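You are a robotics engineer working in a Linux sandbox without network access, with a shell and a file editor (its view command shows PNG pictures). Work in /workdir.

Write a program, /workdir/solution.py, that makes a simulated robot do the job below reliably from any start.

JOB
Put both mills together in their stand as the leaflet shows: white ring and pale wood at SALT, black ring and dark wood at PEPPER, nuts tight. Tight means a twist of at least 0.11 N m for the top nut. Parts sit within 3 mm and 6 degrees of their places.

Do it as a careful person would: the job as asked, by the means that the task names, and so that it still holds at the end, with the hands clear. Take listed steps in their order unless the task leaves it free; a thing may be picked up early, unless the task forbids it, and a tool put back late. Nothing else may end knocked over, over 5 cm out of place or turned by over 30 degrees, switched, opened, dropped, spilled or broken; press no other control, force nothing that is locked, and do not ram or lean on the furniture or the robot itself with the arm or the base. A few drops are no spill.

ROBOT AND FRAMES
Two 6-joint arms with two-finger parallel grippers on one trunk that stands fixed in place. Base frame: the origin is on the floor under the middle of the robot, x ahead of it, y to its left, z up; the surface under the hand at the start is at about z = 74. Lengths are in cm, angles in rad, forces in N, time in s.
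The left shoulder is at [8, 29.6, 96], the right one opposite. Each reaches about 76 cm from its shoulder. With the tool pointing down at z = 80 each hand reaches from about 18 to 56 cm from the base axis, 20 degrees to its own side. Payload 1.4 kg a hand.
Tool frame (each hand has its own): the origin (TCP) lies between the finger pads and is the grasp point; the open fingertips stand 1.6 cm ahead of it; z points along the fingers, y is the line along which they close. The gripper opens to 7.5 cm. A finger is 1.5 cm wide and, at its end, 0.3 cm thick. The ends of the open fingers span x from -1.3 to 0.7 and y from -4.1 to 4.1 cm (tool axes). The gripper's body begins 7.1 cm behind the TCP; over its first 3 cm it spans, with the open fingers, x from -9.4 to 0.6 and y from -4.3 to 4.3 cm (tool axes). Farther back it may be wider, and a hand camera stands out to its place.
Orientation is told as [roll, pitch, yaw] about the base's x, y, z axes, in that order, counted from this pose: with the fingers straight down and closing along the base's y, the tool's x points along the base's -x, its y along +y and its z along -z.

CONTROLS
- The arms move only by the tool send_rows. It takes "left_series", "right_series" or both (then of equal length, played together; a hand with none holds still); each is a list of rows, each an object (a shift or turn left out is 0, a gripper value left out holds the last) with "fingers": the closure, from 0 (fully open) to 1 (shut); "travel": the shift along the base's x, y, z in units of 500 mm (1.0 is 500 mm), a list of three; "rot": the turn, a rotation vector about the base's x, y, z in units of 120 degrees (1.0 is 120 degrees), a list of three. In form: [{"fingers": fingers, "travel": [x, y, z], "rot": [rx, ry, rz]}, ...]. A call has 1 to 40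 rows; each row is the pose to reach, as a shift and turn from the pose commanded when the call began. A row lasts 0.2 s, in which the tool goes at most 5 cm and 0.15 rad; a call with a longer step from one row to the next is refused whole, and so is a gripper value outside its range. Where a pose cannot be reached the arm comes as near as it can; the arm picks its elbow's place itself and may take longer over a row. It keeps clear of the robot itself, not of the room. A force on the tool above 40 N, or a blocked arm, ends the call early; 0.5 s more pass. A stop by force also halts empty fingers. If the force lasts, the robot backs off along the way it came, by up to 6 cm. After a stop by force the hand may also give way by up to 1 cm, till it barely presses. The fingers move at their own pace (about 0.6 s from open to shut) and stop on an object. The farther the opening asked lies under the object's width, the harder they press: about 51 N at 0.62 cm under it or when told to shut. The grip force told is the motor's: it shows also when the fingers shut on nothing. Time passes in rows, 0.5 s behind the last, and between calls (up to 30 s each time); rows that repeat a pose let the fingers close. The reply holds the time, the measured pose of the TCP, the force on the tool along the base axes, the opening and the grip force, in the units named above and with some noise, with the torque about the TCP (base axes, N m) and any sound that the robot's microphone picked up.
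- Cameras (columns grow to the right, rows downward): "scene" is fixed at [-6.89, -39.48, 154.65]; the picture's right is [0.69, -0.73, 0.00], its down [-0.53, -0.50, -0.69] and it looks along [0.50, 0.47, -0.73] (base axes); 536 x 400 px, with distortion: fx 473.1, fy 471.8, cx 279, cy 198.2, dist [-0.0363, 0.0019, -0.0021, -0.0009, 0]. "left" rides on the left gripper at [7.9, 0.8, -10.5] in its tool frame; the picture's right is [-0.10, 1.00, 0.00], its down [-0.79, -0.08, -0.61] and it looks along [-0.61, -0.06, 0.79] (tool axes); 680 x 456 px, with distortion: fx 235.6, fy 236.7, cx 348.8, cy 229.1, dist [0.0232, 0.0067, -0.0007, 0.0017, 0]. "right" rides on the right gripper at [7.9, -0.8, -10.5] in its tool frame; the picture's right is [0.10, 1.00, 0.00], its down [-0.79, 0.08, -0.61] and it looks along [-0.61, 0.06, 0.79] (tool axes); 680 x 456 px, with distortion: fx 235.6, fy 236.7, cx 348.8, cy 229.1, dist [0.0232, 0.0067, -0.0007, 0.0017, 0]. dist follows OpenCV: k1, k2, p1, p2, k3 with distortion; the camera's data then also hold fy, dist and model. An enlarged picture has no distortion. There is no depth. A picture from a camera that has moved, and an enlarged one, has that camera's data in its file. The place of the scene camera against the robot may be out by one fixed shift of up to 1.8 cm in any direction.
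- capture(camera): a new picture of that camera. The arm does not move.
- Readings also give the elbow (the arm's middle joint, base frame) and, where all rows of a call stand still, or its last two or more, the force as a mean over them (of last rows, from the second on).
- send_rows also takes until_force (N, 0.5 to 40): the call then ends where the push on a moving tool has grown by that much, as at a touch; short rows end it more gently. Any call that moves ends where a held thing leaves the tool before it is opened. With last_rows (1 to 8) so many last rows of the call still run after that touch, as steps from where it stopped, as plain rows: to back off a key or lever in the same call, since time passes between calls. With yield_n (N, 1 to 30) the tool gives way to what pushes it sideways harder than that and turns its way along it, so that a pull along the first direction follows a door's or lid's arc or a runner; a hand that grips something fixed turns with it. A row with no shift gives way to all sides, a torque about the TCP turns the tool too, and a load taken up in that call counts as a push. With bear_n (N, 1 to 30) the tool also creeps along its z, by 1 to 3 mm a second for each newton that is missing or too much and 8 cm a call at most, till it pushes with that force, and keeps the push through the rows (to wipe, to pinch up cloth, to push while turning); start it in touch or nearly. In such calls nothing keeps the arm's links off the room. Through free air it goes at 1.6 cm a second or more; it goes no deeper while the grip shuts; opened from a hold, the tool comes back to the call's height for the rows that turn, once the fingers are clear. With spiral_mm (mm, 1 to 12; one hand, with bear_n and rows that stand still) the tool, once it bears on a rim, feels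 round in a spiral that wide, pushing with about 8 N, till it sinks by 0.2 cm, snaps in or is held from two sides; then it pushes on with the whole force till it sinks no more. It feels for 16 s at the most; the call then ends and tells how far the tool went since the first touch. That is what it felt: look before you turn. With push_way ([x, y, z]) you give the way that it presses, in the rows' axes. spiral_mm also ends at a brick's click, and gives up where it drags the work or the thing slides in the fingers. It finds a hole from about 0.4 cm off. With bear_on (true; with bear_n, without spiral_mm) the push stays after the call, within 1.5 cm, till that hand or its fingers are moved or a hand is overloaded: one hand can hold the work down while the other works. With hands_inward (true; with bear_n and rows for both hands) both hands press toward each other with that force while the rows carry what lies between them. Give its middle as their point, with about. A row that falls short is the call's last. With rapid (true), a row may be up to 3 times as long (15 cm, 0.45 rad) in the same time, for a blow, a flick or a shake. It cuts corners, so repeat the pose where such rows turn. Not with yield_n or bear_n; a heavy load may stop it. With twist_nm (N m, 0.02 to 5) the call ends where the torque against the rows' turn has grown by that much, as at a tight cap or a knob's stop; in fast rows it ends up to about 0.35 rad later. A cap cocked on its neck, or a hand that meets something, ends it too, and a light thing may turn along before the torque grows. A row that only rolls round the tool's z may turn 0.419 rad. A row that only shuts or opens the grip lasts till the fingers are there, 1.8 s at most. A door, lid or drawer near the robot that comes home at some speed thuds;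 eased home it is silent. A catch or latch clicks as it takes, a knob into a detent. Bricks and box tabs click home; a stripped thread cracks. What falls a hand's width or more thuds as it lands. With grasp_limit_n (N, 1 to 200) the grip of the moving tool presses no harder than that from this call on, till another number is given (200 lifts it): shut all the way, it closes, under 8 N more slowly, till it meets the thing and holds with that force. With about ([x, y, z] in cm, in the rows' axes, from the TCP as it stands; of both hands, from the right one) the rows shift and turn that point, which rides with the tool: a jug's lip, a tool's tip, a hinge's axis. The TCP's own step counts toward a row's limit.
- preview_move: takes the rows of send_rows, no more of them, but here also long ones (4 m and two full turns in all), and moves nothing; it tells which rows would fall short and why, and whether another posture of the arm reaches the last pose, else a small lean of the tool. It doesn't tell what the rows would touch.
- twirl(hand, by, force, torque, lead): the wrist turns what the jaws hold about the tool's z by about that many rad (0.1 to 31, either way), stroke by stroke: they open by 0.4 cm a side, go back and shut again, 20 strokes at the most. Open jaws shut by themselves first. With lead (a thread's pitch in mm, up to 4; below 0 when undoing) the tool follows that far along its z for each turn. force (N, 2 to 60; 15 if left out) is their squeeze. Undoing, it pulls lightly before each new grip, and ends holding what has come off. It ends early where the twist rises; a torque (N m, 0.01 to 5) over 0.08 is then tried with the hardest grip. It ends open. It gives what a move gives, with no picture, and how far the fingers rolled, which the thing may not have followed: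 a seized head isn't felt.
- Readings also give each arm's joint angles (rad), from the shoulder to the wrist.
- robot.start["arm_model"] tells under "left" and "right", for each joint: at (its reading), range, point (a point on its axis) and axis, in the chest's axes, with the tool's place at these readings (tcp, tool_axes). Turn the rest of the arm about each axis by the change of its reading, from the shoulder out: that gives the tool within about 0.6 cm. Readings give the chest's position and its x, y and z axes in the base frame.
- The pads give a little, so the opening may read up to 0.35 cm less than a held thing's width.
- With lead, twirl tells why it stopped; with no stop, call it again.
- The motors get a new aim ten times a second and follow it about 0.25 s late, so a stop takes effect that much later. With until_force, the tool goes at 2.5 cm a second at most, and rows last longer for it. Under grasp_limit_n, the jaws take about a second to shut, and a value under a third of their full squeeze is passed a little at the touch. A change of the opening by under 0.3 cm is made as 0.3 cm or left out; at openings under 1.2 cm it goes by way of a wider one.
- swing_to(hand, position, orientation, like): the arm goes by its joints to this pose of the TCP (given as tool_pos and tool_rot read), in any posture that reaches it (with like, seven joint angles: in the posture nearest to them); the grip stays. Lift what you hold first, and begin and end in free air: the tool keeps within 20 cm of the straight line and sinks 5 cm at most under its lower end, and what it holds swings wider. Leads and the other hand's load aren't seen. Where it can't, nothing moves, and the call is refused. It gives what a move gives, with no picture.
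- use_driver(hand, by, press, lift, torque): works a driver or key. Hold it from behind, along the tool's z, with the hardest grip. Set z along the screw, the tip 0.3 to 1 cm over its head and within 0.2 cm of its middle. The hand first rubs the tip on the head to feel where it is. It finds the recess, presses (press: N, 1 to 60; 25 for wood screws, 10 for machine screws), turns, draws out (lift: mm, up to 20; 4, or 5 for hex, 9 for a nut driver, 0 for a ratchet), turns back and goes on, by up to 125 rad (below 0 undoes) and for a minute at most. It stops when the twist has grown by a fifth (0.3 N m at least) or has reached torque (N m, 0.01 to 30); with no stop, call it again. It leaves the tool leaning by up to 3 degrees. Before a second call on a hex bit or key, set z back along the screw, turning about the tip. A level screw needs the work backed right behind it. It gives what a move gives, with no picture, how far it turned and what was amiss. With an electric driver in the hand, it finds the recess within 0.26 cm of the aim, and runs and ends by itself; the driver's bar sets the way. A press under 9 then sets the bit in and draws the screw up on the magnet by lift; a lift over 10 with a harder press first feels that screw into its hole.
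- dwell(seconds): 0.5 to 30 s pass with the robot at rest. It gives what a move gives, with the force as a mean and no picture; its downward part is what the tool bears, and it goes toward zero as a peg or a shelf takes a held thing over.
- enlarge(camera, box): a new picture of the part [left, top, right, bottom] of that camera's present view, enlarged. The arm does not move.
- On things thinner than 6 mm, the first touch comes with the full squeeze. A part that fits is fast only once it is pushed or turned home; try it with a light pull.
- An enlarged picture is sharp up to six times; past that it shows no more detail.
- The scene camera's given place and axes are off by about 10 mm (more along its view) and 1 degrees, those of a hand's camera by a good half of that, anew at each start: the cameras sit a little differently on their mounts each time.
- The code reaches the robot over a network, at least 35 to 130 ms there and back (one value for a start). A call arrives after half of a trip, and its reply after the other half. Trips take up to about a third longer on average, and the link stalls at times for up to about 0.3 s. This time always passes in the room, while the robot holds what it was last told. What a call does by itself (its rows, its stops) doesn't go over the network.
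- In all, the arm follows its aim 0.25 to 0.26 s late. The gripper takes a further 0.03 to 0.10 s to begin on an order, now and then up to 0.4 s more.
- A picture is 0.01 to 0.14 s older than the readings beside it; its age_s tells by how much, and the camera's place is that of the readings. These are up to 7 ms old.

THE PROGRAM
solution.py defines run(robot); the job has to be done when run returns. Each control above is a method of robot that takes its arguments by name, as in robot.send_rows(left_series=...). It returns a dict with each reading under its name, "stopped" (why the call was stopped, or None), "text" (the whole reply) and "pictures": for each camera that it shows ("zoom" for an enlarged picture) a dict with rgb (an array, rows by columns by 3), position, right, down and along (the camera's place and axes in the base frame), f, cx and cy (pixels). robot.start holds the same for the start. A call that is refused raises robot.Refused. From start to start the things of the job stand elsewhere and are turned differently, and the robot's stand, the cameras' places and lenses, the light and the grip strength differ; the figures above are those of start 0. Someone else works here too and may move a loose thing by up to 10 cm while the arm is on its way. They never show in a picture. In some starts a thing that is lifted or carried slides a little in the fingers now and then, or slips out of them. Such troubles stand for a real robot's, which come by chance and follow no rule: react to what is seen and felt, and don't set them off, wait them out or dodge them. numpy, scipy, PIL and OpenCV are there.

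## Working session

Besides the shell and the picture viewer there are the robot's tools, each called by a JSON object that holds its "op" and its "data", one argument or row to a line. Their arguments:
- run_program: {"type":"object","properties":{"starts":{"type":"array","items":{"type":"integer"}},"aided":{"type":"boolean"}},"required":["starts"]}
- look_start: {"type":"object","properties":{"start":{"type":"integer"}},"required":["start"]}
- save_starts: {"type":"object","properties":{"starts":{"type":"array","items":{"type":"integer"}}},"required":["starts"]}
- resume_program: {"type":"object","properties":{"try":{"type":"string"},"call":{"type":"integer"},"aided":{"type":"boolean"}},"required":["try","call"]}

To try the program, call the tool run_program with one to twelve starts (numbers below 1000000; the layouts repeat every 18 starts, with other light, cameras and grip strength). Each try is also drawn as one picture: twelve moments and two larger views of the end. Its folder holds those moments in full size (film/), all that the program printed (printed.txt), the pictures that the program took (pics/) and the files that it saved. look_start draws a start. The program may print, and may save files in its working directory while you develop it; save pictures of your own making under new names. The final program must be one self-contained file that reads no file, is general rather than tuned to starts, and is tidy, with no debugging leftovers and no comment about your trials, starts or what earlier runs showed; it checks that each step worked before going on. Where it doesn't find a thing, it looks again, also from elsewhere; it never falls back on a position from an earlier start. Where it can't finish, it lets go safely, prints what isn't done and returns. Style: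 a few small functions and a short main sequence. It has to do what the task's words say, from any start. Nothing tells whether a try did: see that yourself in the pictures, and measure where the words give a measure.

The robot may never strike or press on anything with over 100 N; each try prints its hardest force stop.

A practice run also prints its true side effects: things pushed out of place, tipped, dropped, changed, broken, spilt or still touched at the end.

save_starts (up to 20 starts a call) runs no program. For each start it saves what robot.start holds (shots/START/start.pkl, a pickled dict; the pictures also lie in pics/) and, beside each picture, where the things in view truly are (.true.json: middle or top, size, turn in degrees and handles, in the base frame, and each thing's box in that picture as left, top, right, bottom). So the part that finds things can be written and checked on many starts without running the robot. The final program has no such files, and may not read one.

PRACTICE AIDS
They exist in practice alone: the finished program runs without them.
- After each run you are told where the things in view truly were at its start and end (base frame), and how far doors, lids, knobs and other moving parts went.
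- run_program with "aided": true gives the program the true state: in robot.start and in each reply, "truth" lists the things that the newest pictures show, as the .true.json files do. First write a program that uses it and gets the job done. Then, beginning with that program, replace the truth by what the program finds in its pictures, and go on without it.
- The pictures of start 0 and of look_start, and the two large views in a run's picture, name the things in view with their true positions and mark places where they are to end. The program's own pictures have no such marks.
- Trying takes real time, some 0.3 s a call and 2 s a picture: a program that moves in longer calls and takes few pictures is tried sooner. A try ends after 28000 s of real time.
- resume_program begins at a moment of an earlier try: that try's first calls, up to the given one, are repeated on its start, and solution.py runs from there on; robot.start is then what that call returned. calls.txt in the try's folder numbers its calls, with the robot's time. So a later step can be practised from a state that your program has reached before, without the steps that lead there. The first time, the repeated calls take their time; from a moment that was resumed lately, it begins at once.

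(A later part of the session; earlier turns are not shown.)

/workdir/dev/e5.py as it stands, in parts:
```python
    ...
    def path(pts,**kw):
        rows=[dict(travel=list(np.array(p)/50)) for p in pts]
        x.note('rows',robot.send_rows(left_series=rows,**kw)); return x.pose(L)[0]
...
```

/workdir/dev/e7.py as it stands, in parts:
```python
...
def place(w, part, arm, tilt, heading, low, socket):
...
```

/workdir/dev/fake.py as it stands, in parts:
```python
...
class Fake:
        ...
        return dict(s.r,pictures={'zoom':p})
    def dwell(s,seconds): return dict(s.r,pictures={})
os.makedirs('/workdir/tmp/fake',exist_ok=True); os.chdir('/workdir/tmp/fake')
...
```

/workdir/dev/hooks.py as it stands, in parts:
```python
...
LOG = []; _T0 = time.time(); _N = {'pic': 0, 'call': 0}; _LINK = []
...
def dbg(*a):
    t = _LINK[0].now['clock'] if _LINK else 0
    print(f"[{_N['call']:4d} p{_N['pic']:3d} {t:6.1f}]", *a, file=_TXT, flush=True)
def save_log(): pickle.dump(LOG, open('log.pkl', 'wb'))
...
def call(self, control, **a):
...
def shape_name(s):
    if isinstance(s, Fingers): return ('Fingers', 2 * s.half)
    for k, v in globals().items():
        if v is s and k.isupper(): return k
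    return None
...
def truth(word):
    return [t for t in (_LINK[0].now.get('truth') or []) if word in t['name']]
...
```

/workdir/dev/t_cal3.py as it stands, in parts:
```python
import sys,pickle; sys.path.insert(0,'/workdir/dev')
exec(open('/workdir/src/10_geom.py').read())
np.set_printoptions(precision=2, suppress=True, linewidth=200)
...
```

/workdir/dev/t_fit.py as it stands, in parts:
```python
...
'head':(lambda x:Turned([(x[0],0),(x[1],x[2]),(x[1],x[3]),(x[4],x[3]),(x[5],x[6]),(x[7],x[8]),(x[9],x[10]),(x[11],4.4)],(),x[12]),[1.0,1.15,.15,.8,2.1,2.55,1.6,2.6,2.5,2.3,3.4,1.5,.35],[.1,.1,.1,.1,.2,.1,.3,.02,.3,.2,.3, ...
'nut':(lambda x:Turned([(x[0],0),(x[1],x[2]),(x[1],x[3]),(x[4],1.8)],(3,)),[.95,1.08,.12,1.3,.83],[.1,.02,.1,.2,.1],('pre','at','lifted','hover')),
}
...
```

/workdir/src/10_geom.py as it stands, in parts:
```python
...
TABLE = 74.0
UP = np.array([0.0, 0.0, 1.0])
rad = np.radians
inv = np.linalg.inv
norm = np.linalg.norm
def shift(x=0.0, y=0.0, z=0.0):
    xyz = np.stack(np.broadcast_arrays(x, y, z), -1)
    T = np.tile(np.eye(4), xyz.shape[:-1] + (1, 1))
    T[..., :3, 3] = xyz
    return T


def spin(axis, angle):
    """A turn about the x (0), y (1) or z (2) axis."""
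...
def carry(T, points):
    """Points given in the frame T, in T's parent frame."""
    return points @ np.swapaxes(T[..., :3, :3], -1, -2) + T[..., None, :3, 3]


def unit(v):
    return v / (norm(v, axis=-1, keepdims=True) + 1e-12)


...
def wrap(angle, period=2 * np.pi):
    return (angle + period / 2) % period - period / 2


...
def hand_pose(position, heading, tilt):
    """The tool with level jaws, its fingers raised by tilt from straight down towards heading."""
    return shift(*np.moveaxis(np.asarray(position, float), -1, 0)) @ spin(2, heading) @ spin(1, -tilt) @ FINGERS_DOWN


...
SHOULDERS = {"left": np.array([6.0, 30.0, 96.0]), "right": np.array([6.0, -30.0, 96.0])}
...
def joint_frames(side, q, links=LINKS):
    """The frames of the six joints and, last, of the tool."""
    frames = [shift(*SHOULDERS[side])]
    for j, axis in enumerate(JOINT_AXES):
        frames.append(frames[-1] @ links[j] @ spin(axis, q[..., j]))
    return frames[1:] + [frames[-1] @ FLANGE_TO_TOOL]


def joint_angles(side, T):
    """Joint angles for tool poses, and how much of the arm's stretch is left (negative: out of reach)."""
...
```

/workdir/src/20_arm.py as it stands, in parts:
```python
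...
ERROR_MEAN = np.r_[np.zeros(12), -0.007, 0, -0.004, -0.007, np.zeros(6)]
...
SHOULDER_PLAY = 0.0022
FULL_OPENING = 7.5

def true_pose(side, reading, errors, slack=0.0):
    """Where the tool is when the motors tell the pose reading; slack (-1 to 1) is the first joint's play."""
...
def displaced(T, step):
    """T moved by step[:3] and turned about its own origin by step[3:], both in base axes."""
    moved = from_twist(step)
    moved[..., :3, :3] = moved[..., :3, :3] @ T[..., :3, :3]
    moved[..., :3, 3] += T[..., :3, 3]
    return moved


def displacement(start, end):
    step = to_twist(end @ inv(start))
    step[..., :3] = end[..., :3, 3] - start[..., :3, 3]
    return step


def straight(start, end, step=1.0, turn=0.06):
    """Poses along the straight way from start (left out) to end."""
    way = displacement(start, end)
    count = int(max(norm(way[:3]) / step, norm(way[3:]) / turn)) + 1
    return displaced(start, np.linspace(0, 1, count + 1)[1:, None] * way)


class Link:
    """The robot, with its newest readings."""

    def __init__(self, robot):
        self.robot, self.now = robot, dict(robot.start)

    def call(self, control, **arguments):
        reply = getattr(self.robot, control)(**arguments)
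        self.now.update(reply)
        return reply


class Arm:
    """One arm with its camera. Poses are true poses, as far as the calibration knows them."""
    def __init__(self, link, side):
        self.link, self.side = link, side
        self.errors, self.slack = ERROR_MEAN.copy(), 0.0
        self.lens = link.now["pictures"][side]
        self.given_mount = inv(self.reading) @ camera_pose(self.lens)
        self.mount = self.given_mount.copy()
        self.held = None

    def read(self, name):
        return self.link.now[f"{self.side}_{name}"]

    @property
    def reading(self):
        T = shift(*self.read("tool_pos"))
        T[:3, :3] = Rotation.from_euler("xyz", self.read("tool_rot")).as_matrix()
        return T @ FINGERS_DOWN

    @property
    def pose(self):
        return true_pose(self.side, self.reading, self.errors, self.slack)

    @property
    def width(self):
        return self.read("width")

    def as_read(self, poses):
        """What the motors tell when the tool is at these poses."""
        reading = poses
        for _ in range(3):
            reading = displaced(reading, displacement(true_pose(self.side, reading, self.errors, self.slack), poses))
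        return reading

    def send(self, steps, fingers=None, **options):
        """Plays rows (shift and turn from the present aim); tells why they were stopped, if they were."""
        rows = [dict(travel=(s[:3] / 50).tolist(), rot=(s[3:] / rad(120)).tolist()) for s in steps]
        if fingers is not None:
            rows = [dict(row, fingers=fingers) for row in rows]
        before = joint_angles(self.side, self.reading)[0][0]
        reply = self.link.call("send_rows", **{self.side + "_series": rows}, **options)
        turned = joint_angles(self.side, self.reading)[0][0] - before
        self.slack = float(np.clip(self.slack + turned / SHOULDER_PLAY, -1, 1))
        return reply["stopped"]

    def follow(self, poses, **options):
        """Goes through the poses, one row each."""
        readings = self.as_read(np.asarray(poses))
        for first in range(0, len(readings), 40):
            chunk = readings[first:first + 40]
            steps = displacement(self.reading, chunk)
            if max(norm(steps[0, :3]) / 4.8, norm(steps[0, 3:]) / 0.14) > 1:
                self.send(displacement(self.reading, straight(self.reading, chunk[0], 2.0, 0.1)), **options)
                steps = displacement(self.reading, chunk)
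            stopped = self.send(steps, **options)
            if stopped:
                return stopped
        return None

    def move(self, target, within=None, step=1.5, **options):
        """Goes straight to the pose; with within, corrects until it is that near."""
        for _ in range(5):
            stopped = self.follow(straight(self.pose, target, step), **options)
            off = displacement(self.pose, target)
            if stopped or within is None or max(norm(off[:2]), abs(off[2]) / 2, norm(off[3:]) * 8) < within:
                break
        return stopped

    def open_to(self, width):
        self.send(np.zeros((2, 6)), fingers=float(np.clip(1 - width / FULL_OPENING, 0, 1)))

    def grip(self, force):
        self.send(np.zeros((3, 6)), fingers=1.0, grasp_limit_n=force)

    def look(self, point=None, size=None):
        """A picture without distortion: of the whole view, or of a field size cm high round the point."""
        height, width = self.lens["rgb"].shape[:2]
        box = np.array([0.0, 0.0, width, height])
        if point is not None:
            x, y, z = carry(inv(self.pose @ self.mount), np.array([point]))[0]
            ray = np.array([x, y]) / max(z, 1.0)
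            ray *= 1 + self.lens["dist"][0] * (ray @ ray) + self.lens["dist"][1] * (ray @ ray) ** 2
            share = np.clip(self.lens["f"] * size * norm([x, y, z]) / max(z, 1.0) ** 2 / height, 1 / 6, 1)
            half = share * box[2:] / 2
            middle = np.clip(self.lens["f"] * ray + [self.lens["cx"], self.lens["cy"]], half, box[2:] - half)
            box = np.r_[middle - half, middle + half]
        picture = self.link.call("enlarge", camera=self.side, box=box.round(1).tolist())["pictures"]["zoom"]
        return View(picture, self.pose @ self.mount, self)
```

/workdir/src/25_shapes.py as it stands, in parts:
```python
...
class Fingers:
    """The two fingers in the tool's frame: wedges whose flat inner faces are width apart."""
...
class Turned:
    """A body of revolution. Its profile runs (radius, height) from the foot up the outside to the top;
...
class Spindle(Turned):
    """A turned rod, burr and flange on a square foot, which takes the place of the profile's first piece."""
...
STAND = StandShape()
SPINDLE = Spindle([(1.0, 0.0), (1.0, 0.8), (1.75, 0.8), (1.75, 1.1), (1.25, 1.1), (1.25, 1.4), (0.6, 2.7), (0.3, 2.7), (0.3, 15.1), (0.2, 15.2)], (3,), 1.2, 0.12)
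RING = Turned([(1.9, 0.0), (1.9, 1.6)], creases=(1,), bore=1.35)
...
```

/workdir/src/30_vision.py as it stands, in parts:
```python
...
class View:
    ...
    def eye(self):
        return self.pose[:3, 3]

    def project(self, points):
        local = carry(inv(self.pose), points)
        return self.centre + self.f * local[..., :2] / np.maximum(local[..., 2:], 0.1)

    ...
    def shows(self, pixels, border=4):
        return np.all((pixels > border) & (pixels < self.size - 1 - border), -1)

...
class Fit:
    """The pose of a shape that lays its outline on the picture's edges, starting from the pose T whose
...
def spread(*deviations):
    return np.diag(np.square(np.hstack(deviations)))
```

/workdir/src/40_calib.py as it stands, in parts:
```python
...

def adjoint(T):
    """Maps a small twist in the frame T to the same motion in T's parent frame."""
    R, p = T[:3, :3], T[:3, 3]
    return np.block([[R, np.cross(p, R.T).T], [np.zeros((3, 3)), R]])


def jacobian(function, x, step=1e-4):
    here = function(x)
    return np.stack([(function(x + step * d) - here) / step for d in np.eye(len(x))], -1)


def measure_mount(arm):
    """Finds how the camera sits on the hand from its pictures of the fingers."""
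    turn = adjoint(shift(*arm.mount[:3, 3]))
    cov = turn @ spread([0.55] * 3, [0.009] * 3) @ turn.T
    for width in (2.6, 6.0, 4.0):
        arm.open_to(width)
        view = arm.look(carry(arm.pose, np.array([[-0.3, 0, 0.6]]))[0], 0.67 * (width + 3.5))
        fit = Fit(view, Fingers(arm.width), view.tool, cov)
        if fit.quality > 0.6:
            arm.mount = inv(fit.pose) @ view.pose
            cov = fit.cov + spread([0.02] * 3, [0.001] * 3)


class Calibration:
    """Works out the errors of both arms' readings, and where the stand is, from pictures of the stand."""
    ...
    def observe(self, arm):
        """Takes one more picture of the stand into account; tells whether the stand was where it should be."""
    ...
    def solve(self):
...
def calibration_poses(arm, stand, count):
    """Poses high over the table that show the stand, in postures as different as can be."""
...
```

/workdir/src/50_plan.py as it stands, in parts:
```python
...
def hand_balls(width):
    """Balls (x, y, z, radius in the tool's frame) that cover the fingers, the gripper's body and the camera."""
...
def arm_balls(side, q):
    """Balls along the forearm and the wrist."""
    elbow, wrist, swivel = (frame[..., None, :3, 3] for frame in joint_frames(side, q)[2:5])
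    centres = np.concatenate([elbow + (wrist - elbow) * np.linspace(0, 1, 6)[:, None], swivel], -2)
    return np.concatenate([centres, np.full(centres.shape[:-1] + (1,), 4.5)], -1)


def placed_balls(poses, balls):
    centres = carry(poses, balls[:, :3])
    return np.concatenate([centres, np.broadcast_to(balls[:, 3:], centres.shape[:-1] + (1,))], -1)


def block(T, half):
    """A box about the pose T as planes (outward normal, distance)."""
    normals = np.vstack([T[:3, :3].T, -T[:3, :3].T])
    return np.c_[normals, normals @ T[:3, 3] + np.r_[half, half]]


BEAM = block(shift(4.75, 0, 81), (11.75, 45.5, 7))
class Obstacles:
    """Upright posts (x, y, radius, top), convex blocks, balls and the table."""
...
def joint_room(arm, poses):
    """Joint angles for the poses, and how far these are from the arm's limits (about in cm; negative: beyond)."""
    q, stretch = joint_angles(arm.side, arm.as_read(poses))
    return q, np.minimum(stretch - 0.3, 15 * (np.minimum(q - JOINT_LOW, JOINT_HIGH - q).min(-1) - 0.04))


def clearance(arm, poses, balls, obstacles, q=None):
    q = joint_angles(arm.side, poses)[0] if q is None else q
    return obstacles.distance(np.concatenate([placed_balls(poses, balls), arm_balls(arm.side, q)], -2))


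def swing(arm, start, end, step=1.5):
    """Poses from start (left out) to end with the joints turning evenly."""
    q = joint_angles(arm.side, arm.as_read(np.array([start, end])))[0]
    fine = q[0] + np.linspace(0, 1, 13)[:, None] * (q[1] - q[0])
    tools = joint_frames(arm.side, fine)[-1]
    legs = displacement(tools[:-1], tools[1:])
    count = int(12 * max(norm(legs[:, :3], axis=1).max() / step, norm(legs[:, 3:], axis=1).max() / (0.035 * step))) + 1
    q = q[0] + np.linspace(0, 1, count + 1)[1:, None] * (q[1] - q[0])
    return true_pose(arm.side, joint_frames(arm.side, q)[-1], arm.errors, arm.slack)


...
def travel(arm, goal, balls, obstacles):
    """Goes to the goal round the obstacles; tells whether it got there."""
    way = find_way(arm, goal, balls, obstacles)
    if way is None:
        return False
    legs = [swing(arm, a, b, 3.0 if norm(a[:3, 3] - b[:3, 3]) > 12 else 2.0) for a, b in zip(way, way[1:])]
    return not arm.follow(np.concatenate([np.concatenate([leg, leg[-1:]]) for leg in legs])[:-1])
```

View /workdir/tmp/a.png

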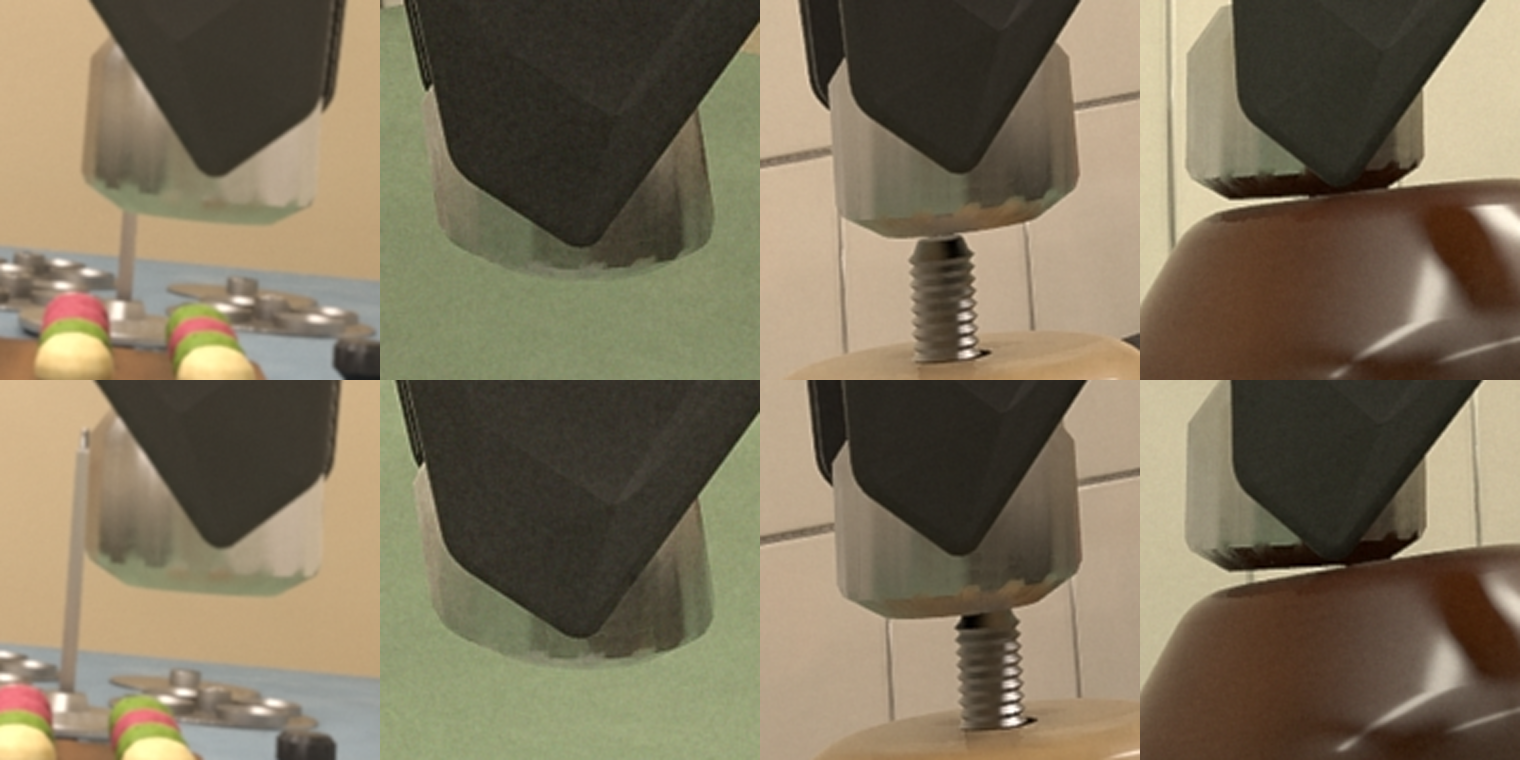

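```bash
cd /workdir && sed -i "s/\[.95,1.08,.12,1.3,.83\],\[.1,.02,.1,.2,.1\],('pre','at','lifted','hover')/[.7,1.07,.32,1.33,.81],[.1,.02,.1,.2,.1],('pre','at','lifted','hover','obs')/; s/'head':(lambda x:Turned(\[(x\[0\],0),(x\[1\],x\[2\]),(x\[1\],x\[3\]),(x\[4\],x\[3\]),(x\[5\],x\[6\]),(x\[7\],x\[8\]),(x\[9\],x\[10\]),(x\[11\],4.4)\],(),x\[12\]),.*,('pre'/'head':(lambda x:Turned([(x[0],0),(x[1],x[2]),(x[1],x[3]),(x[4],x[3]),(x[5],x[6]),(x[7],x[8]),(x[9],x[10]),(x[13],x[14]),(x[11],4.4)],(),x[12]),[.95,1.11,.185,.81,2.11,2.58,1.6,2.6,2.73,2.33,3.43,1.3,.335,1.62,4.28],[.1,.1,.1,.1,.2,.1,.3,.02,.3,.2,.3,.2,.05,.1,.1],('pre'/" dev/t_fit.py && (python3 dev/t_fit.py nut > tmp/f1.txt 2>&1 &) ; python3 dev/t_fit.py head | tail -4; tail -4 tmp/f1.txt
```

```text
w 1.5 med 0.235 [0.935, 1.108, 0.196, 0.802, 2.098, 2.572, 1.592, 2.594, 2.772, 2.415, 3.258, 1.399, 0.335, 1.687, 4.256]
sd [0.003, 0.002, 0.004, 0.001, 0.002, 0.002, 0.003, 0.002, 0.007, 0.004, 0.006, 0.003, 0.002, 0.003, 0.003]
[0.92 0.91 0.89 0.97 0.97 0.95 0.96 0.91 0.9  0.93 0.95 0.97 0.94 0.85 0.88 0.92 0.92 0.95 0.9  0.85 0.88 0.93 0.93 0.94]
[[0.935, 0.0], [1.108, 0.196], [1.108, 0.802], [2.098, 0.802], [2.572, 1.592], [2.594, 2.772], [2.415, 3.258], [1.687, 4.256], [1.399, 4.4]]
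w 1.5 med 0.31 [0.534, 1.077, 0.307, 1.415, 0.803]
sd [0.004, 0.001, 0.002, 0.003, 0.001]
[0.88 0.9  0.92 0.96 0.75 0.85 0.88 0.88 0.96 0.85 0.9  0.85 0.93 0.92 0.79 0.76 0.78 0.95 0.91 0.89]
[[0.534, 0.0], [1.077, 0.307], [1.077, 1.415], [0.803, 1.8]]
```

```bash
cd /workdir && cp -r src tmp/src_ctx2 && python3 - <<'E'
s=open('src/25_shapes.py').read()
a=s.index("SPINDLE = Spindle(")
s=s[:a]+'''SPINDLE = Spindle([(1.0, 0.0), (1.0, 0.81), (1.75, 0.81), (1.75, 1.11), (1.25, 1.11), (1.25, 1.5), (0.6, 2.7),
                   (0.3, 2.7), (0.3, 15.02), (0.18, 15.2)], creases=(3,), half=1.205, chamfer=0.12)
RING = Turned([(1.77, 0.0), (1.9, 0.05), (1.9, 1.4), (1.75, 1.6)], creases=(3,), bore=1.31)
BARREL = Turned([(2.57, 0.0), (2.69, 0.22), (2.69, 2.03), (2.15, 4.95), (2.095, 5.7), (2.15, 6.32), (2.49, 8.78),
                 (2.44, 9.6), (2.29, 9.8)], bore=1.33)
HEAD = Turned([(0.935, 0.0), (1.11, 0.19), (1.11, 0.8), (2.1, 0.8), (2.57, 1.59), (2.595, 2.77), (2.415, 3.26),
               (1.69, 4.26), (1.4, 4.4)], bore=0.335)
NUT = Turned([(0.535, 0.0), (1.077, 0.305), (1.077, 1.41), (0.8, 1.8)], creases=(3,))
'''
open('src/25_shapes.py','w').write(s)

s=open('src/20_arm.py').read()
s=s.replace('''class Link:''','''def lead(side, q, trend):
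    """How far the aim of the joints has to run ahead of them for friction to let them follow the trend."""
    reach = norm(joint_frames(side, q)[-1][..., :2, 3] - SHOULDERS[side][:2], axis=-1)
    dead_zone = DEAD_ZONE + np.maximum(reach - 33, 0)[..., None] * DEAD_ZONE_PER_CM
    return dead_zone * np.tanh(trend / 0.003)


class Link:''')
s=s.replace('''FULL_OPENING = 7.5''','''DEAD_ZONE = np.array([0.0035, 0.008, 0.0075, 0.005, 0.005, 0.005])
DEAD_ZONE_PER_CM = np.array([0, 0.00036, 0, 0, 0, 0])
FULL_OPENING = 7.5''')
s=s.replace('''        self.errors, self.slack = ERROR_MEAN.copy(), 0.0
''','''        self.errors, self.slack, self.ahead = ERROR_MEAN.copy(), 0.0, np.zeros(6)
''')
s=s.replace('''        self.held = None
''','''        self.held, self.grip_pose = None, None
''')
a=s.index("    def as_read("); b=s.index("    def open_to(")
s=s[:a]+'''    @property
    def joints(self):
        return joint_angles(self.side, self.reading)[0]

    def as_read(self, poses):
        """What the motors tell when the tool is at these poses."""
        reading = poses
        for _ in range(3):
            reading = displaced(reading, displacement(self.as_true(reading), poses))
        return reading

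    def as_true(self, readings):
        return true_pose(self.side, readings, self.errors, self.slack)

    def joints_for(self, poses):
        return joint_angles(self.side, self.as_read(poses))[0]

    def pose_at(self, q):
        return self.as_true(joint_frames(self.side, q)[-1])

    def send(self, steps, fingers=None, **options):
        """Plays rows (shift and turn from the present aim); tells why they were stopped, if they were."""
        rows = [dict(travel=(s[:3] / 50).tolist(), rot=(s[3:] / rad(120)).tolist()) for s in steps]
        if fingers is not None:
            rows = [dict(row, fingers=fingers) for row in rows]
        before = self.joints[0]
        reply = self.link.call("send_rows", **{self.side + "_series": rows}, **options)
        self.slack = float(np.clip(self.slack + (self.joints[0] - before) / SHOULDER_PLAY, -1, 1))
        return reply["stopped"]

    def drive(self, path, touching=False, **options):
        """Takes the joints along the path, aiming ahead by what friction holds back. Unless the hand touches
        something, a part of the miss is put down to the load and allowed for from then on."""
        way = np.vstack([self.joints] * 3 + [path])
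        aims = path + lead(self.side, path, way[3:] - way[:-3])
        corners = joint_frames(self.side, np.vstack([self.joints + self.ahead, aims]))[-1]
        poses = np.concatenate([corners[:1]] + [straight(a, b, 4.5, 0.14) for a, b in zip(corners, corners[1:])])
        for first in range(0, len(poses) - 1, 40):
            stopped = self.send(displacement(poses[first], poses[first + 1:first + 41]), **options)
            if stopped:
                self.ahead = np.zeros(6)
                return stopped
        self.ahead = aims[-1] - self.joints - (0 if touching else 0.35) * (path[-1] - self.joints)
        return None

    def follow(self, poses, **options):
        return self.drive(self.joints_for(poses), **options)

    def move(self, goal, step=1.2, **options):
        return self.follow(straight(self.pose, goal, step), **options)

    def relax(self):
        """Stops pushing on whatever the hand touches."""
        self.drive(self.joints[None], touching=True)

    def settle(self, goal, point, within, tries=10):
        """Corrects till the given point of the tool is within that distance, sideways, of its place at the goal.
        Every move misses a little; small misses are mended with the three big joints alone."""
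        for _ in range(tries):
            off = displacement(self.pose @ shift(*point), goal @ shift(*point))
            if norm(off[:2]) < within and abs(off[2]) < within + 0.15 and norm(off[3:]) < 0.018:
                return True
            q = self.joints
            if norm(off[3:]) > 0.014:
                change = self.joints_for(goal) - q
            else:
                slope = jacobian(lambda q: carry(self.pose_at(q), np.array([point]))[0], q)[:, :3]
                change = np.r_[np.linalg.solve(slope.T @ slope + 9 * np.eye(3), slope.T @ off[:3]), 0, 0, 0]
            change[0] += SHOULDER_PLAY * np.tanh(abs(change[0]) / 0.002) * (np.sign(change[0]) - self.slack)
            self.drive((q + change)[None])
        return False

'''+s[b:]
open('src/20_arm.py','w').write(s)

s=open('src/40_calib.py').read()
a=s.index("def adjoint("); b=s.index("def measure_mount(")
helpers=s[a:b]; s=s[:a]+s[b:]
open('src/40_calib.py','w').write(s)
s=open('src/10_geom.py').read()
s=s.replace("def unit(v):",helpers+"def unit(v):")
open('src/10_geom.py','w').write(s)

s=open('src/50_plan.py').read()
s=s.replace("q = joint_angles(arm.side, arm.as_read(np.array([start, end])))[0]","q = arm.joints_for(np.array([start, end]))")
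s=s.replace("return true_pose(arm.side, joint_frames(arm.side, q)[-1], arm.errors, arm.slack)","return arm.pose_at(q)")
open('src/50_plan.py','w').write(s)
E
cat > src/60_parts.py <<'E'


# ---------------------------------------------------------------- the parts and the ways to hold them

class Kind:
    """A kind of part. It is held at grip_height over its foot by the point grip_point of the tool, with the
    fingers at one of the tilts. Three heights of its foot in the mill: at entry it meets the mill, at gate
    it has to go into a close fit, and at seat it is home."""

    def __init__(self, name, shape, grip_height, grip_point, width, force, tilts, entry, gate, seat):
        self.name, self.shape, self.width, self.force = name, shape, width, force
        self.grip_height, self.grip_point, self.tilts = grip_height, np.array(grip_point), rad(tilts)
        self.entry, self.gate, self.seat = entry, gate, seat
        self.opening = min(FULL_OPENING, width + 2.4)
        heights = np.linspace(0, shape.height, int(shape.height / 0.8) + 1)
        self.balls = np.array([[0, 0, z, np.interp(z, *shape.profile.T[::-1])] for z in heights])

    def grip_pose(self, tilt):
        """The part's pose in the tool's frame; the fingers head along the part's x."""
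        return inv(hand_pose(UP * self.grip_height, 0.0, tilt) @ shift(*-self.grip_point))


TIP = 90.4
KINDS = SPINDLES, RINGS, BARRELS, HEADS, NUTS = (
    Kind("spindle", SPINDLE, 9.5, (-0.2, 0, 0.3), 0.5, 30, (40, 30, 50, 20, 58), 76.0, 76.0, 75.2),
    Kind("ring", RING, 1.2, (0, 0, 1.0), 3.65, 15, (45, 38, 30, 49), TIP, None, 76.3),
    Kind("barrel", BARREL, 8.8, (-0.4, 0, 0.0), 4.9, 30, (45, 52, 38, 58, 30, 20), TIP, 77.9, 76.0),
    Kind("head", HEAD, 2.3, (-0.2, 0, 0.4), 5.1, 25, (38, 45, 30, 20, 50), TIP, TIP, 85.0),
    Kind("nut", NUT, 1.15, (0, 0, 0.9), 2.07, 15, (25, 32, 18, 38, 44, 48), TIP, TIP, 89.4))
BACK_OFF = 5.5
HEADINGS = rad(np.arange(-75, 76, 7.5))


class Part:
    """A part, with the pose of its foot. mill is None until it has been put into one."""

    def __init__(self, kind, pale, pose):
        self.kind, self.pale, self.pose, self.mill = kind, pale, pose, None

    @property
    def foot(self):
        return self.pose[:3, 3]

    @property
    def middle(self):
        return carry(self.pose, self.kind.shape.middle[None])[0]

    def posts(self):
        centres = carry(self.pose, self.kind.balls[:, :3])
        if self.pose[2, 2] < 0.97:
            return [[x, y, r, z + r] for (x, y, z), r in zip(centres[::2], self.kind.balls[::2, 3])]
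        x, y, z = self.foot
        if self.kind is SPINDLES:
            return [[x, y, 1.75, z + 2.9], [x, y, 0.4, z + SPINDLE.height]]
        return [[x, y, self.kind.shape.radius, z + self.kind.shape.height]]


def bearing(arm, point):
    return np.arctan2(*(point - SHOULDERS[arm.side])[1::-1])


def yaw_of(T):
    return np.arctan2(T[..., 1, 0], T[..., 0, 0])


def upright(foot, yaw):
    return shift(*np.moveaxis(np.asarray(foot, float), -1, 0)) @ spin(2, yaw)


def ease(arm, poses, opening, obstacles):
    """How easy it is to take the tool through each row of poses and to back off from the last with open fingers,
    judged by the gaps to things and to the arm's limits; negative where it can't be done."""
    poses = np.concatenate([poses, poses[:, -1:] @ shift(z=-BACK_OFF * np.array([0.5, 1]))], 1)
    q, room = joint_room(arm, poses)
    room, score = room.min(1), np.full(len(poses), -9.0)
    fine = room > 0
    if fine.any():
        gaps = clearance(arm, poses[fine], hand_balls(opening), obstacles, q[fine]).min(1)
        score[fine] = 0.6 + 0.3 * np.minimum(room[fine], 2) + np.where(gaps > 0.45, np.minimum(gaps, 2.5), -9.0)
    return score - 0.5 * np.minimum(q[:, 0, 5] ** 2, 2)
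E
cat > src/70_bench.py <<'E'


# ---------------------------------------------------------------- the bench

class Trouble(Exception):
    """A step did not work."""


class Mill:
    def __init__(self, name, pale, socket):
        self.name, self.pale, self.socket, self.parts = name, pale, socket, {}


class Bench:
    """The robot and all that is known about the things on the table."""

    def __init__(self, robot):
        self.link = Link(robot)
        self.arms = [Arm(self.link, side) for side in SHOULDERS]
        self.mills = [Mill("salt", True, STAND.SOCKETS[0]), Mill("pepper", False, STAND.SOCKETS[1])]
        self.parts, self.stand, self.leaflet = [], None, block(shift(100, 0, TABLE), (20, 100, 27))

    def other(self, arm):
        return self.arms[arm is self.arms[0]]

    def socket(self, mill):
        return carry(self.stand, mill.socket[None])[0]

    def standing(self):
        return [part for part in self.parts if all(part is not arm.held for arm in self.arms)]

    def obstacles(self, without=(), arm_at=None):
        """The things on the table, and the arm and its pose given as arm_at."""
        balls = []
        if arm_at:
            arm, poses = arm_at[0], np.reshape(arm_at[1], (-1, 4, 4))
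            hand = np.array([[0, 0, -1, 4.5], [-4.4, 0, -8, 7.5], [-4.4, 0, -16, 4.5], [7, 0, -11.4, 3.5]])
            if arm.held:
                hand = np.vstack([hand, placed_balls(arm.grip_pose, arm.held.kind.balls[::2])])
            balls = np.concatenate([arm_balls(arm.side, joint_angles(arm.side, poses)[0]), placed_balls(poses, hand)], 1)
        if not self.parts:
            return Obstacles([], [block(shift(50, 0, TABLE), (80, 100, 16))], balls)
        posts = [post for part in self.standing() if part not in without for post in part.posts()]
        return Obstacles(posts, [BEAM, self.leaflet, block(self.stand @ shift(z=-1), (*STAND.HALF, 1))], balls)

    def go(self, arm, goal):
        balls, other = hand_balls(arm.width), self.other(arm)
        if arm.held:
            balls = np.vstack([balls, placed_balls(arm.grip_pose, arm.held.kind.balls[1:])])
        if not travel(arm, goal, balls, self.obstacles(arm_at=(other, other.pose))):
            raise Trouble(f"the {arm.side} arm did not get through")

    def park(self, arm):
        goal = over_table(arm, 45, 30, 101, 8)
        if norm(displacement(arm.pose, goal)[:3]) > 3:
            self.go(arm, goal)

    def hiders(self, view, but):
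        """The fingers and the parts that may stand in the way of the view."""
        near = [(part.kind.shape, part.pose) for part in self.parts if part is not but
                and view.shows(view.project(part.middle[None]), -300)[0]]
        return near + [(Fingers(arm.width), arm.pose) for arm in self.arms]


def over_table(arm, outward, reach, z, tilt):
    """The tool's pose at that reach from the shoulder, swung outward by so many degrees."""
    heading = rad(outward) * np.sign(SHOULDERS[arm.side][1])
    return hand_pose(np.r_[SHOULDERS[arm.side][:2] + reach * np.array([np.cos(heading), np.sin(heading)]), z],
                     heading, rad(tilt))


def watching_pose(bench, worker, poses, points):
    """A pose from which the other hand sees the points from the side while the worker goes through the poses."""
    arm, point = bench.other(worker), np.mean(points, 0)
    aim, distance, dip, pan, nod = np.random.default_rng(0).uniform(
        [-np.pi, 20, 0.05, -0.25, -0.45], [np.pi, 45, 0.7, 0.25, -0.1], (4000, 5)).T
    eyes = point - distance[:, None] * np.c_[np.cos(aim) * np.cos(dip), np.sin(aim) * np.cos(dip), -np.sin(dip)]
    tools = hand_pose(eyes, aim + pan, np.pi / 2 - dip - rad(37.5) - nod) @ shift(*-arm.mount[:3, 3])
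    q, room = joint_room(arm, tools)
    across = abs(wrap(aim - np.arctan2(poses[0][1, 2], poses[0][0, 2]))) - np.pi / 2
    score = np.where(room > 1, -(across / 0.5) ** 2 - distance / 15 - (dip / 0.45) ** 2, -np.inf)
    best = np.argsort(-score)[:min(250, np.sum(room > 1))]
    gaps = clearance(arm, tools[best], hand_balls(arm.width), bench.obstacles(arm_at=(worker, poses)), q[best])
    sights = [p + unit(eyes[best] - p)[:, None] * np.arange(4.0, 20)[:, None] for p in points]
    sights = np.concatenate([np.concatenate(sights, 1), np.zeros((len(best), 16 * len(points), 1))], -1)
    score = score[best] + 3 * np.minimum(gaps - 4, 0) + 2 * np.minimum(bench.obstacles().distance(sights) - 1, 0)
    return tools[best[score.argmax()]] if len(best) and gaps[score.argmax()] > 2 else None
E
cat > src/80_job.py <<'E'


# ---------------------------------------------------------------- measuring parts

def measure(bench, views, shape, pose, cov, but=None):
    """The pose of a shape that fits all views, and how well it fits the best of them."""
    quality = 0.0
    for view in views:
        fit = Fit(view, shape, pose, cov, bench.hiders(view, but))
        if fit.quality > 0.55:
            pose, cov = fit.pose, fit.cov + spread([0.012] * 3, [0.001] * 3)
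        quality = max(quality, fit.quality)
    return pose, quality


def loose_about(height, shifts, turns):
    """The uncertainty of a pose that may be shifted, and turned about a point at that height."""
    lever = adjoint(shift(z=height))
    return lever @ spread(shifts, turns) @ lever.T


def check_grip(bench, arm, views, play):
    """Measures how the part lies in the fingers."""
    part = arm.held
    cov = loose_about(part.kind.grip_height, [play] * 3, [play / 5, play / 5, play / 8])
    part.pose, quality = measure(bench, views, part.kind.shape, arm.pose @ arm.grip_pose, cov, part)
    if quality < 0.55 or abs(arm.width - part.kind.width) > 0.4:
        raise Trouble(f"the {part.kind.name} is not properly in the hand")
    arm.grip_pose = inv(arm.pose) @ part.pose


def look_at(arm, part, margin=3.0):
    return arm.look(part.middle, part.kind.shape.height + margin)


# ---------------------------------------------------------------- picking up

def pick_up(bench, arm, part, grip_pose, yaw):
    kind = part.kind
    arm.open_to(kind.opening)
    bench.go(arm, upright(part.foot, yaw) @ inv(grip_pose) @ shift(z=-BACK_OFF))
    for play, back in ((0.5, 1.0), (0.15, 0.0)):
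        cov = spread(play, play, 0.06, 0.003, 0.003, 0.03)
        part.pose, quality = measure(bench, [look_at(arm, part, 3 + 4 * play)], kind.shape, part.pose, cov, part)
        if quality < 0.6:
            raise Trouble(f"the {kind.name} is not where it was")
        goal = upright(part.foot, yaw) @ inv(grip_pose) @ shift(z=-back)
        arm.move(goal)
    arm.settle(goal, kind.grip_point, 0.12)
    arm.grip(kind.force)
    held = part.pose if kind is SPINDLES else upright(part.foot, yaw)
    arm.held, arm.grip_pose = part, inv(arm.pose) @ held
    arm.move(shift(z=2.5) @ arm.pose)
    part.pose = arm.pose @ arm.grip_pose
    check_grip(bench, arm, [look_at(arm, part)], 0.15)


# ---------------------------------------------------------------- putting in

def holding(arm, foot, yaw):
    """The tool's pose that has the held part upright with its foot there."""
    return upright(foot, yaw) @ inv(arm.grip_pose)


def held_foot(arm):
    return (arm.pose @ arm.grip_pose)[:3, 3]


def find_gate(bench, mill, kind, views):
    """Where the foot of a part of this kind has to be as it goes into its close fit."""
    if kind is SPINDLES:
        stand, _ = measure(bench, views, STAND, bench.stand, spread([0.08] * 3, [0.002] * 3))
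        return carry(stand, mill.socket[None])[0]
    below = mill.parts[RINGS if kind is BARRELS else SPINDLES]
    cov = spread([0.08] * 3, [0.012, 0.012, 0.01])
    pose, _ = measure(bench, views, below.kind.shape, below.pose, cov, below)
    return carry(pose, UP[None] * below.kind.shape.height)[0]


def line_up(bench, arm, mill, yaw, gate):
    """Looks from both hands at the held part and at the place where it goes in; returns that place."""
    part = arm.held
    part.pose = arm.pose @ arm.grip_pose
    size = {BARRELS: 13, HEADS: 9}.get(part.kind, 7)
    views = [hand.look(gate + UP * (size / 2 - 3), size) for hand in (arm, bench.other(arm))]
    check_grip(bench, arm, views, 0.15)
    return find_gate(bench, mill, part.kind, views)


def dip(arm, depth):
    """Lowers the held part by the shoulder joint alone, which strays least."""
    lever = norm(held_foot(arm)[:2] - SHOULDERS[arm.side][:2]) - 2
    arm.drive(arm.joints + np.outer([0.4, 0.7, 1], [0, depth / lever, 0, 0, 0, 0]), touching=True)


def over(arm, gate, yaw, height):
    """The pose from which a dip by that height brings the held part's foot to the gate."""
    lever = norm(gate[:2] - SHOULDERS[arm.side][:2]) - 2
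    return arm.pose_at(arm.joints_for(holding(arm, gate, yaw)) - [0, height / lever, 0, 0, 0, 0])


def enter(bench, arm, mill, yaw):
    """Pecks till the held part has gone into its close fit; returns where that is."""
    kind = arm.held.kind
    gate = np.r_[bench.socket(mill)[:2], kind.gate]
    for attempt in range(8):
        arm.move(over(arm, gate, yaw, 0.9))
        arm.settle(over(arm, gate, yaw, 0.7), arm.grip_pose[:3, 3], 0.12)
        gate = line_up(bench, arm, mill, yaw, gate)
        arm.settle(over(arm, gate, yaw, 0.6), arm.grip_pose[:3, 3], 0.05)
        dip(arm, held_foot(arm)[2] - gate[2] + 0.6)
        if held_foot(arm)[2] > gate[2] - 0.3:
            dip(arm, 0.7)
        if held_foot(arm)[2] < gate[2] - 0.3:
            return gate
    raise Trouble(f"the {kind.name} would not go in")


def lower(arm, foot, yaw):
    """Lowers the held part straight down till its foot is at that point or something stops it."""
    while held_foot(arm)[2] > foot[2] + 0.1:
        before = held_foot(arm)[2]
        arm.move(holding(arm, np.r_[foot[:2], max(before - 1.5, foot[2] - 0.3)], yaw), 0.5, touching=True)
        if held_foot(arm)[2] > before - 0.1:
            break


def let_go(arm):
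    arm.relax()
    arm.open_to(arm.held.kind.opening)
    arm.held = None
    arm.move(arm.pose @ shift(z=-BACK_OFF))


def lowest(kind, grip_pose):
    """How low the foot can be taken before the spindle's tip meets the gripper's body."""
    return max(kind.seat, TIP + 0.6 - (grip_pose[2, 3] - Fingers.BASE) / -grip_pose[2, 2]) if kind is RINGS else kind.seat


def put_in(bench, arm, mill, yaw):
    part, kind, watcher = arm.held, arm.held.kind, bench.other(arm)
    axis, low = bench.socket(mill)[:2], lowest(kind, arm.grip_pose)
    bench.go(arm, holding(arm, np.r_[axis, kind.entry + 2.0], yaw))
    poses = [holding(arm, np.r_[axis, z], yaw) for z in (kind.entry + 2.0, (kind.entry + low) / 2, low)]
    side = watching_pose(bench, arm, poses, [np.r_[axis, z] for z in ((kind.gate or TIP) + 0.5, kind.seat + 1.5)])
    if side is not None:
        bench.go(watcher, side)
    part.pose = arm.pose @ arm.grip_pose
    check_grip(bench, arm, [look_at(arm, part), look_at(watcher, part)], 0.3)
    if kind.entry != kind.gate:
        arm.move(holding(arm, np.r_[axis, kind.entry + 1.0], yaw))
        arm.settle(holding(arm, np.r_[axis, kind.entry + 1.0], yaw), arm.grip_pose[:3, 3], 0.15)
        lower(arm, np.r_[axis, kind.gate + 1.5 if kind.gate else low + 0.3], yaw)
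    if kind.gate:
        axis = enter(bench, arm, mill, yaw)[:2]
    if kind is NUTS:
        return axis
    lower(arm, np.r_[axis, low], yaw)
    let_go(arm)
    part.pose = upright(np.r_[axis, kind.seat], yaw)
    cov = loose_about(0, [0.12, 0.12, 0.5], [0.03] * 3)
    part.pose, quality = measure(bench, [look_at(watcher, part), look_at(arm, part)], kind.shape, part.pose, cov, part)
    part.mill, mill.parts[kind] = mill, part
    return quality


# ---------------------------------------------------------------- choosing

def plan_direct(bench, part, mill):
    """The easiest way to take the part to the mill with one grip: score, arm, grip pose and the two yaws."""
    kind, socket, best = part.kind, bench.socket(mill), (0.0, None)
    round_part, round_mill = bench.obstacles([part]), bench.obstacles([part, *mill.parts.values()])
    for arm in bench.arms:
        for rank, tilt in enumerate(kind.tilts):
            grip_pose = kind.grip_pose(tilt)
            takes, puts = bearing(arm, part.foot) + HEADINGS, bearing(arm, socket) + HEADINGS
            if kind is SPINDLES:
                puts = takes + yaw_of(bench.stand) - yaw_of(part.pose)
                puts = bearing(arm, socket) + wrap(puts - bearing(arm, socket), np.pi / 2)
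            feet = [np.r_[socket[:2], z] for z in np.linspace(kind.entry + 2, lowest(kind, grip_pose), 4)]
            put = ease(arm, upright(feet, puts[:, None]) @ inv(grip_pose), kind.opening, round_mill)
            take = ease(arm, upright([part.foot + 2.5 * UP, part.foot], takes[:, None]) @ inv(grip_pose), kind.opening, round_part)
            i, j = [np.minimum(take, put).argmax()] * 2 if kind is SPINDLES else (take.argmax(), put.argmax())
            score = min(take[i], put[j]) + 0.2 * max(take[i], put[j]) - 0.1 * rank
            if min(take[i], put[j]) > 0 and score > best[0]:
                best = score, (arm, grip_pose, takes[i], puts[j])
    return best
E
cat > dev/hooks2.py <<'E'


# ======================= dev: truth-based set-up and tracing
def tr_of(word, near):
    c = truth(word)
    return min(c, key=lambda t: norm(np.array(t['centre']) - near)) if c else None
def tshow(part, tag, arm=None):
    P = arm.pose @ arm.grip_pose if arm and arm.held else part.pose; mid = carry(P, part.kind.shape.middle[None])[0]
    t = tr_of(part.kind.name, mid)
    s = f"{tag:10s} {part.kind.name} est {mid} ax {np.degrees(P[:2, 2])} yaw {np.degrees(yaw_of(P)):.1f}"
    if t: s += f" | truth {t['centre']} z {t['foot_top_z'][0]} yaw {t['yaw']} tilt {t['tilt']}"
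    if arm: s += f" | F {arm.read('ft_force')} Tz {arm.read('ft_torque')[2]} w {arm.width} ahead {np.round(arm.ahead * 1000).astype(int)}"
    dbg(s); return t
def tag(name, **k): [e for e in LOG if e['kind'] == 'view'][-1].update(tag=name, **k)
def traced(name, after):
    f = globals()[name]
    def g(*a, **k):
        n = _N['call']; r = f(*a, **k); after(r, _N['call'] - n, *a, **k); return r
    globals()[name] = g
_settle = Arm.settle
def settle(self, goal, point, within, tries=10):
    n = _N['call']; r = _settle(self, goal, point, within, tries); off = displacement(self.pose @ shift(*point), goal @ shift(*point))
    dbg('   settle', r, _N['call'] - n, 'calls; off mm', off[:3] * 10, 'deg', np.degrees(off[3:])); return r
Arm.settle = settle
traced('measure', lambda r, n, bench, views, shape, pose, cov, but=None: dbg('   measure', shape_name(shape), 'p', [v.index for v in views], 'q', np.round([e['quality'] for e in LOG if e['kind'] == 'fit'][-len(views):], 2), 'change mm', displacement(pose, r[0])[:3] * 10, np.degrees(displacement(pose, r[0])[3:])))
traced('check_grip', lambda r, n, bench, arm, *a: tshow(arm.held, 'grip', arm))
traced('dip', lambda r, n, arm, depth: (tshow(arm.held, 'dip', arm), dbg('      foot', held_foot(arm))))
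traced('lower', lambda r, n, arm, *a: tshow(arm.held, f'lower {n}', arm))
traced('find_gate', lambda r, n, *a: dbg('   gate', r))
traced('watching_pose', lambda r, n, *a: dbg('   watcher', None if r is None else r[:3, 3]))
def true_setup(robot):
    b = Bench(robot); _LINK.append(b.link); st = truth('stand')[0]; seen = {}
    def note():
        for t in truth(''):
            if t['name'].split()[-1] in [k.name for k in KINDS]: seen[(t['name'].split()[-1], round(t['centre'][0]), round(t['centre'][1]))] = t
    note()
    for arm in b.arms: b.park(arm)
    for arm in b.arms:
        b.go(arm, over_table(arm, 0, 40, 98, 10)); measure_mount(arm); arm.look(); note(); b.park(arm)
    cal = Calibration(b.arms, [*st['centre'][:2], rad(st['yaw'])]); cal.deviation[:3] = [.03, .03, .005]; cal.cov = spread(cal.deviation)
    for arm in b.arms:
        for T in calibration_poses(arm, cal.stand()[:3, 3], 8): b.go(arm, T); cal.observe(arm); note()
        b.park(arm)
    K = {k.name: k for k in KINDS}; b.stand = cal.stand()
    b.parts = [Part(K[n], None, upright([*t['centre'][:2], TABLE], rad(t['yaw']))) for (n, _, _), t in seen.items()]
    dbg(len(b.parts), 'parts'); return b
E
cat > dev/e11.py <<'E'
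def turn_about(arm, P, angle, dz=0, **k):
    n = int(abs(angle) / 0.1) + 1; T = arm.pose
    return arm.follow(np.array([shift(*P) @ shift(z=dz * s) @ spin(2, angle * s) @ shift(*-P) @ T for s in np.linspace(0, 1, n + 1)[1:]]), **k)
@guarded
def run(robot):
    b = true_setup(robot)
    mill = min(b.mills, key=lambda m: min(norm((b.socket(m) - a)[:2]) for a in SHOULDERS.values())); dbg('socket', b.socket(mill))
    for kind in KINDS:
        for _ in range(3):
            plans = [(plan_direct(b, p, mill), p) for p in b.parts if p.kind is kind and p.mill is None]
            (score, plan), part = max(plans, key=lambda p: p[0][0])
            if plan is None: dbg('no plan', kind.name); return
            arm, G, take, put = plan; dbg('PLAN', kind.name, arm.side, part.foot, np.degrees([np.arccos(-G[2, 2]), take, put]), score)
            try: pick_up(b, arm, part, G, take); break
            except Trouble as t:
                dbg('TROUBLE', t)
                if arm.held: return
                arm.look(); t = tr_of(kind.name, part.middle); part.pose = upright([*t['centre'][:2], TABLE], rad(t['yaw']))
        if kind is SPINDLES:
            put = put + yaw_of(part.pose) - take; put += wrap(yaw_of(b.stand) - put, np.pi / 2)
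        if kind is NUTS: dbg('CALL', _N['call']); put += rad(40)
        r = put_in(b, arm, mill, put); save_log()
        if kind is not NUTS:
            for p in mill.parts.values(): tshow(p, 'seated')
            b.park(b.other(arm)); b.park(arm)
    axis = r; P = np.r_[axis, 90]; o = b.other(arm); dbg('CALL', _N['call'])
    z = held_foot(arm)[2]
    for k in range(60):
        turn_about(arm, P, -rad(80), -0.2, touching=True); t = tshow(part, f'stroke {k}', arm); z = held_foot(arm)[2]
        dbg('      torque', arm.read('ft_torque'))
        arm.relax(); arm.open_to(3.4); t = tshow(part, 'open', arm)
        if k % 8 == 0: o.look(P, 7); tag('screw')
        if not t or t['foot_top_z'][0] < 85: break
        if k > 3 and abs(arm.link.now['clock']) and t['foot_top_z'][0] < 89.45: done = locals().get('done', 0) + 1
        else: done = 0
        if done > 4: break
        turn_about(arm, P, rad(80)); arm.settle(holding(arm, np.r_[axis, t['foot_top_z'][0]], put), arm.grip_pose[:3, 3], 0.1); arm.grip(12)
    let_go(arm)
    for p in mill.parts.values(): tshow(p, 'end')
E
./build.sh dev/hooks.py dev/hooks2.py dev/e11.py && sed -i 's/^    def dwell/    def swing_to(s,**k): return dict(s.r,pictures={})\n    def dwell/' dev/fake.py && time python3 dev/fake.py 8; tail -20 tmp/fake/log.txt | cut -c1-200
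```

```text
1324 solution.py
Traceback (most recent call last):
  File "solution.py", line 1236, in run
    try: f(robot)
         ~^^^^^^^
  File "solution.py", line 1307, in run
    r = put_in(b, arm, mill, put); save_log()
  File "solution.py", line 1145, in put_in
    part, kind, watcher = arm.held, arm.held.kind, bench.other(arm)
                                    ^^^^^^^^^^^^^
AttributeError: 'NoneType' object has no attribute 'kind'

[  57 p 25   90.8]    measure SPINDLE p [24] q [0.13] change mm [0. 0. 0.] [0. 0. 0.]
[  57 p 25   90.8] TROUBLE the spindle is not where it was
[  58 p 26   90.8] PLAN spindle left [49.3 18.1 74. ] [ 40.   -15.37 -27.37] 4.439925409552197
[  61 p 27   92.4]    measure SPINDLE p [26] q [0.13] change mm [0. 0. 0.] [0. 0. 0.]
[  61 p 27   92.4] TROUBLE the spindle is not where it was
[  62 p 28   92.4] PLAN spindle left [49.3 18.1 74. ] [ 40.   -15.37 -27.37] 4.439925409552197
[  65 p 29   94.0]    measure SPINDLE p [28] q [0.14] change mm [0. 0. 0.] [0. 0. 0.]
[  65 p 29   94.0] TROUBLE the spindle is not where it was
[  66 p 30   94.0] Traceback (most recent call last):
  File "solution.py", line 1236, in run
    try: f(robot)
         ~^^^^^^^
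  File "solution.py", line 1307, in run
    r = put_in(b, arm, mill, put); save_log()
  File "solution.py", line 1145, in put_in
    part, kind, watcher = arm.held, arm.held.kind, bench.other(arm)
                                    ^^^^^^^^^^^^^
AttributeError: 'NoneType' object has no attribute 'kind'

[  66 p 30   94.0] real 9.123330116271973
real	0m9.512s
user	0m9.260s
sys	0m0.380s
```

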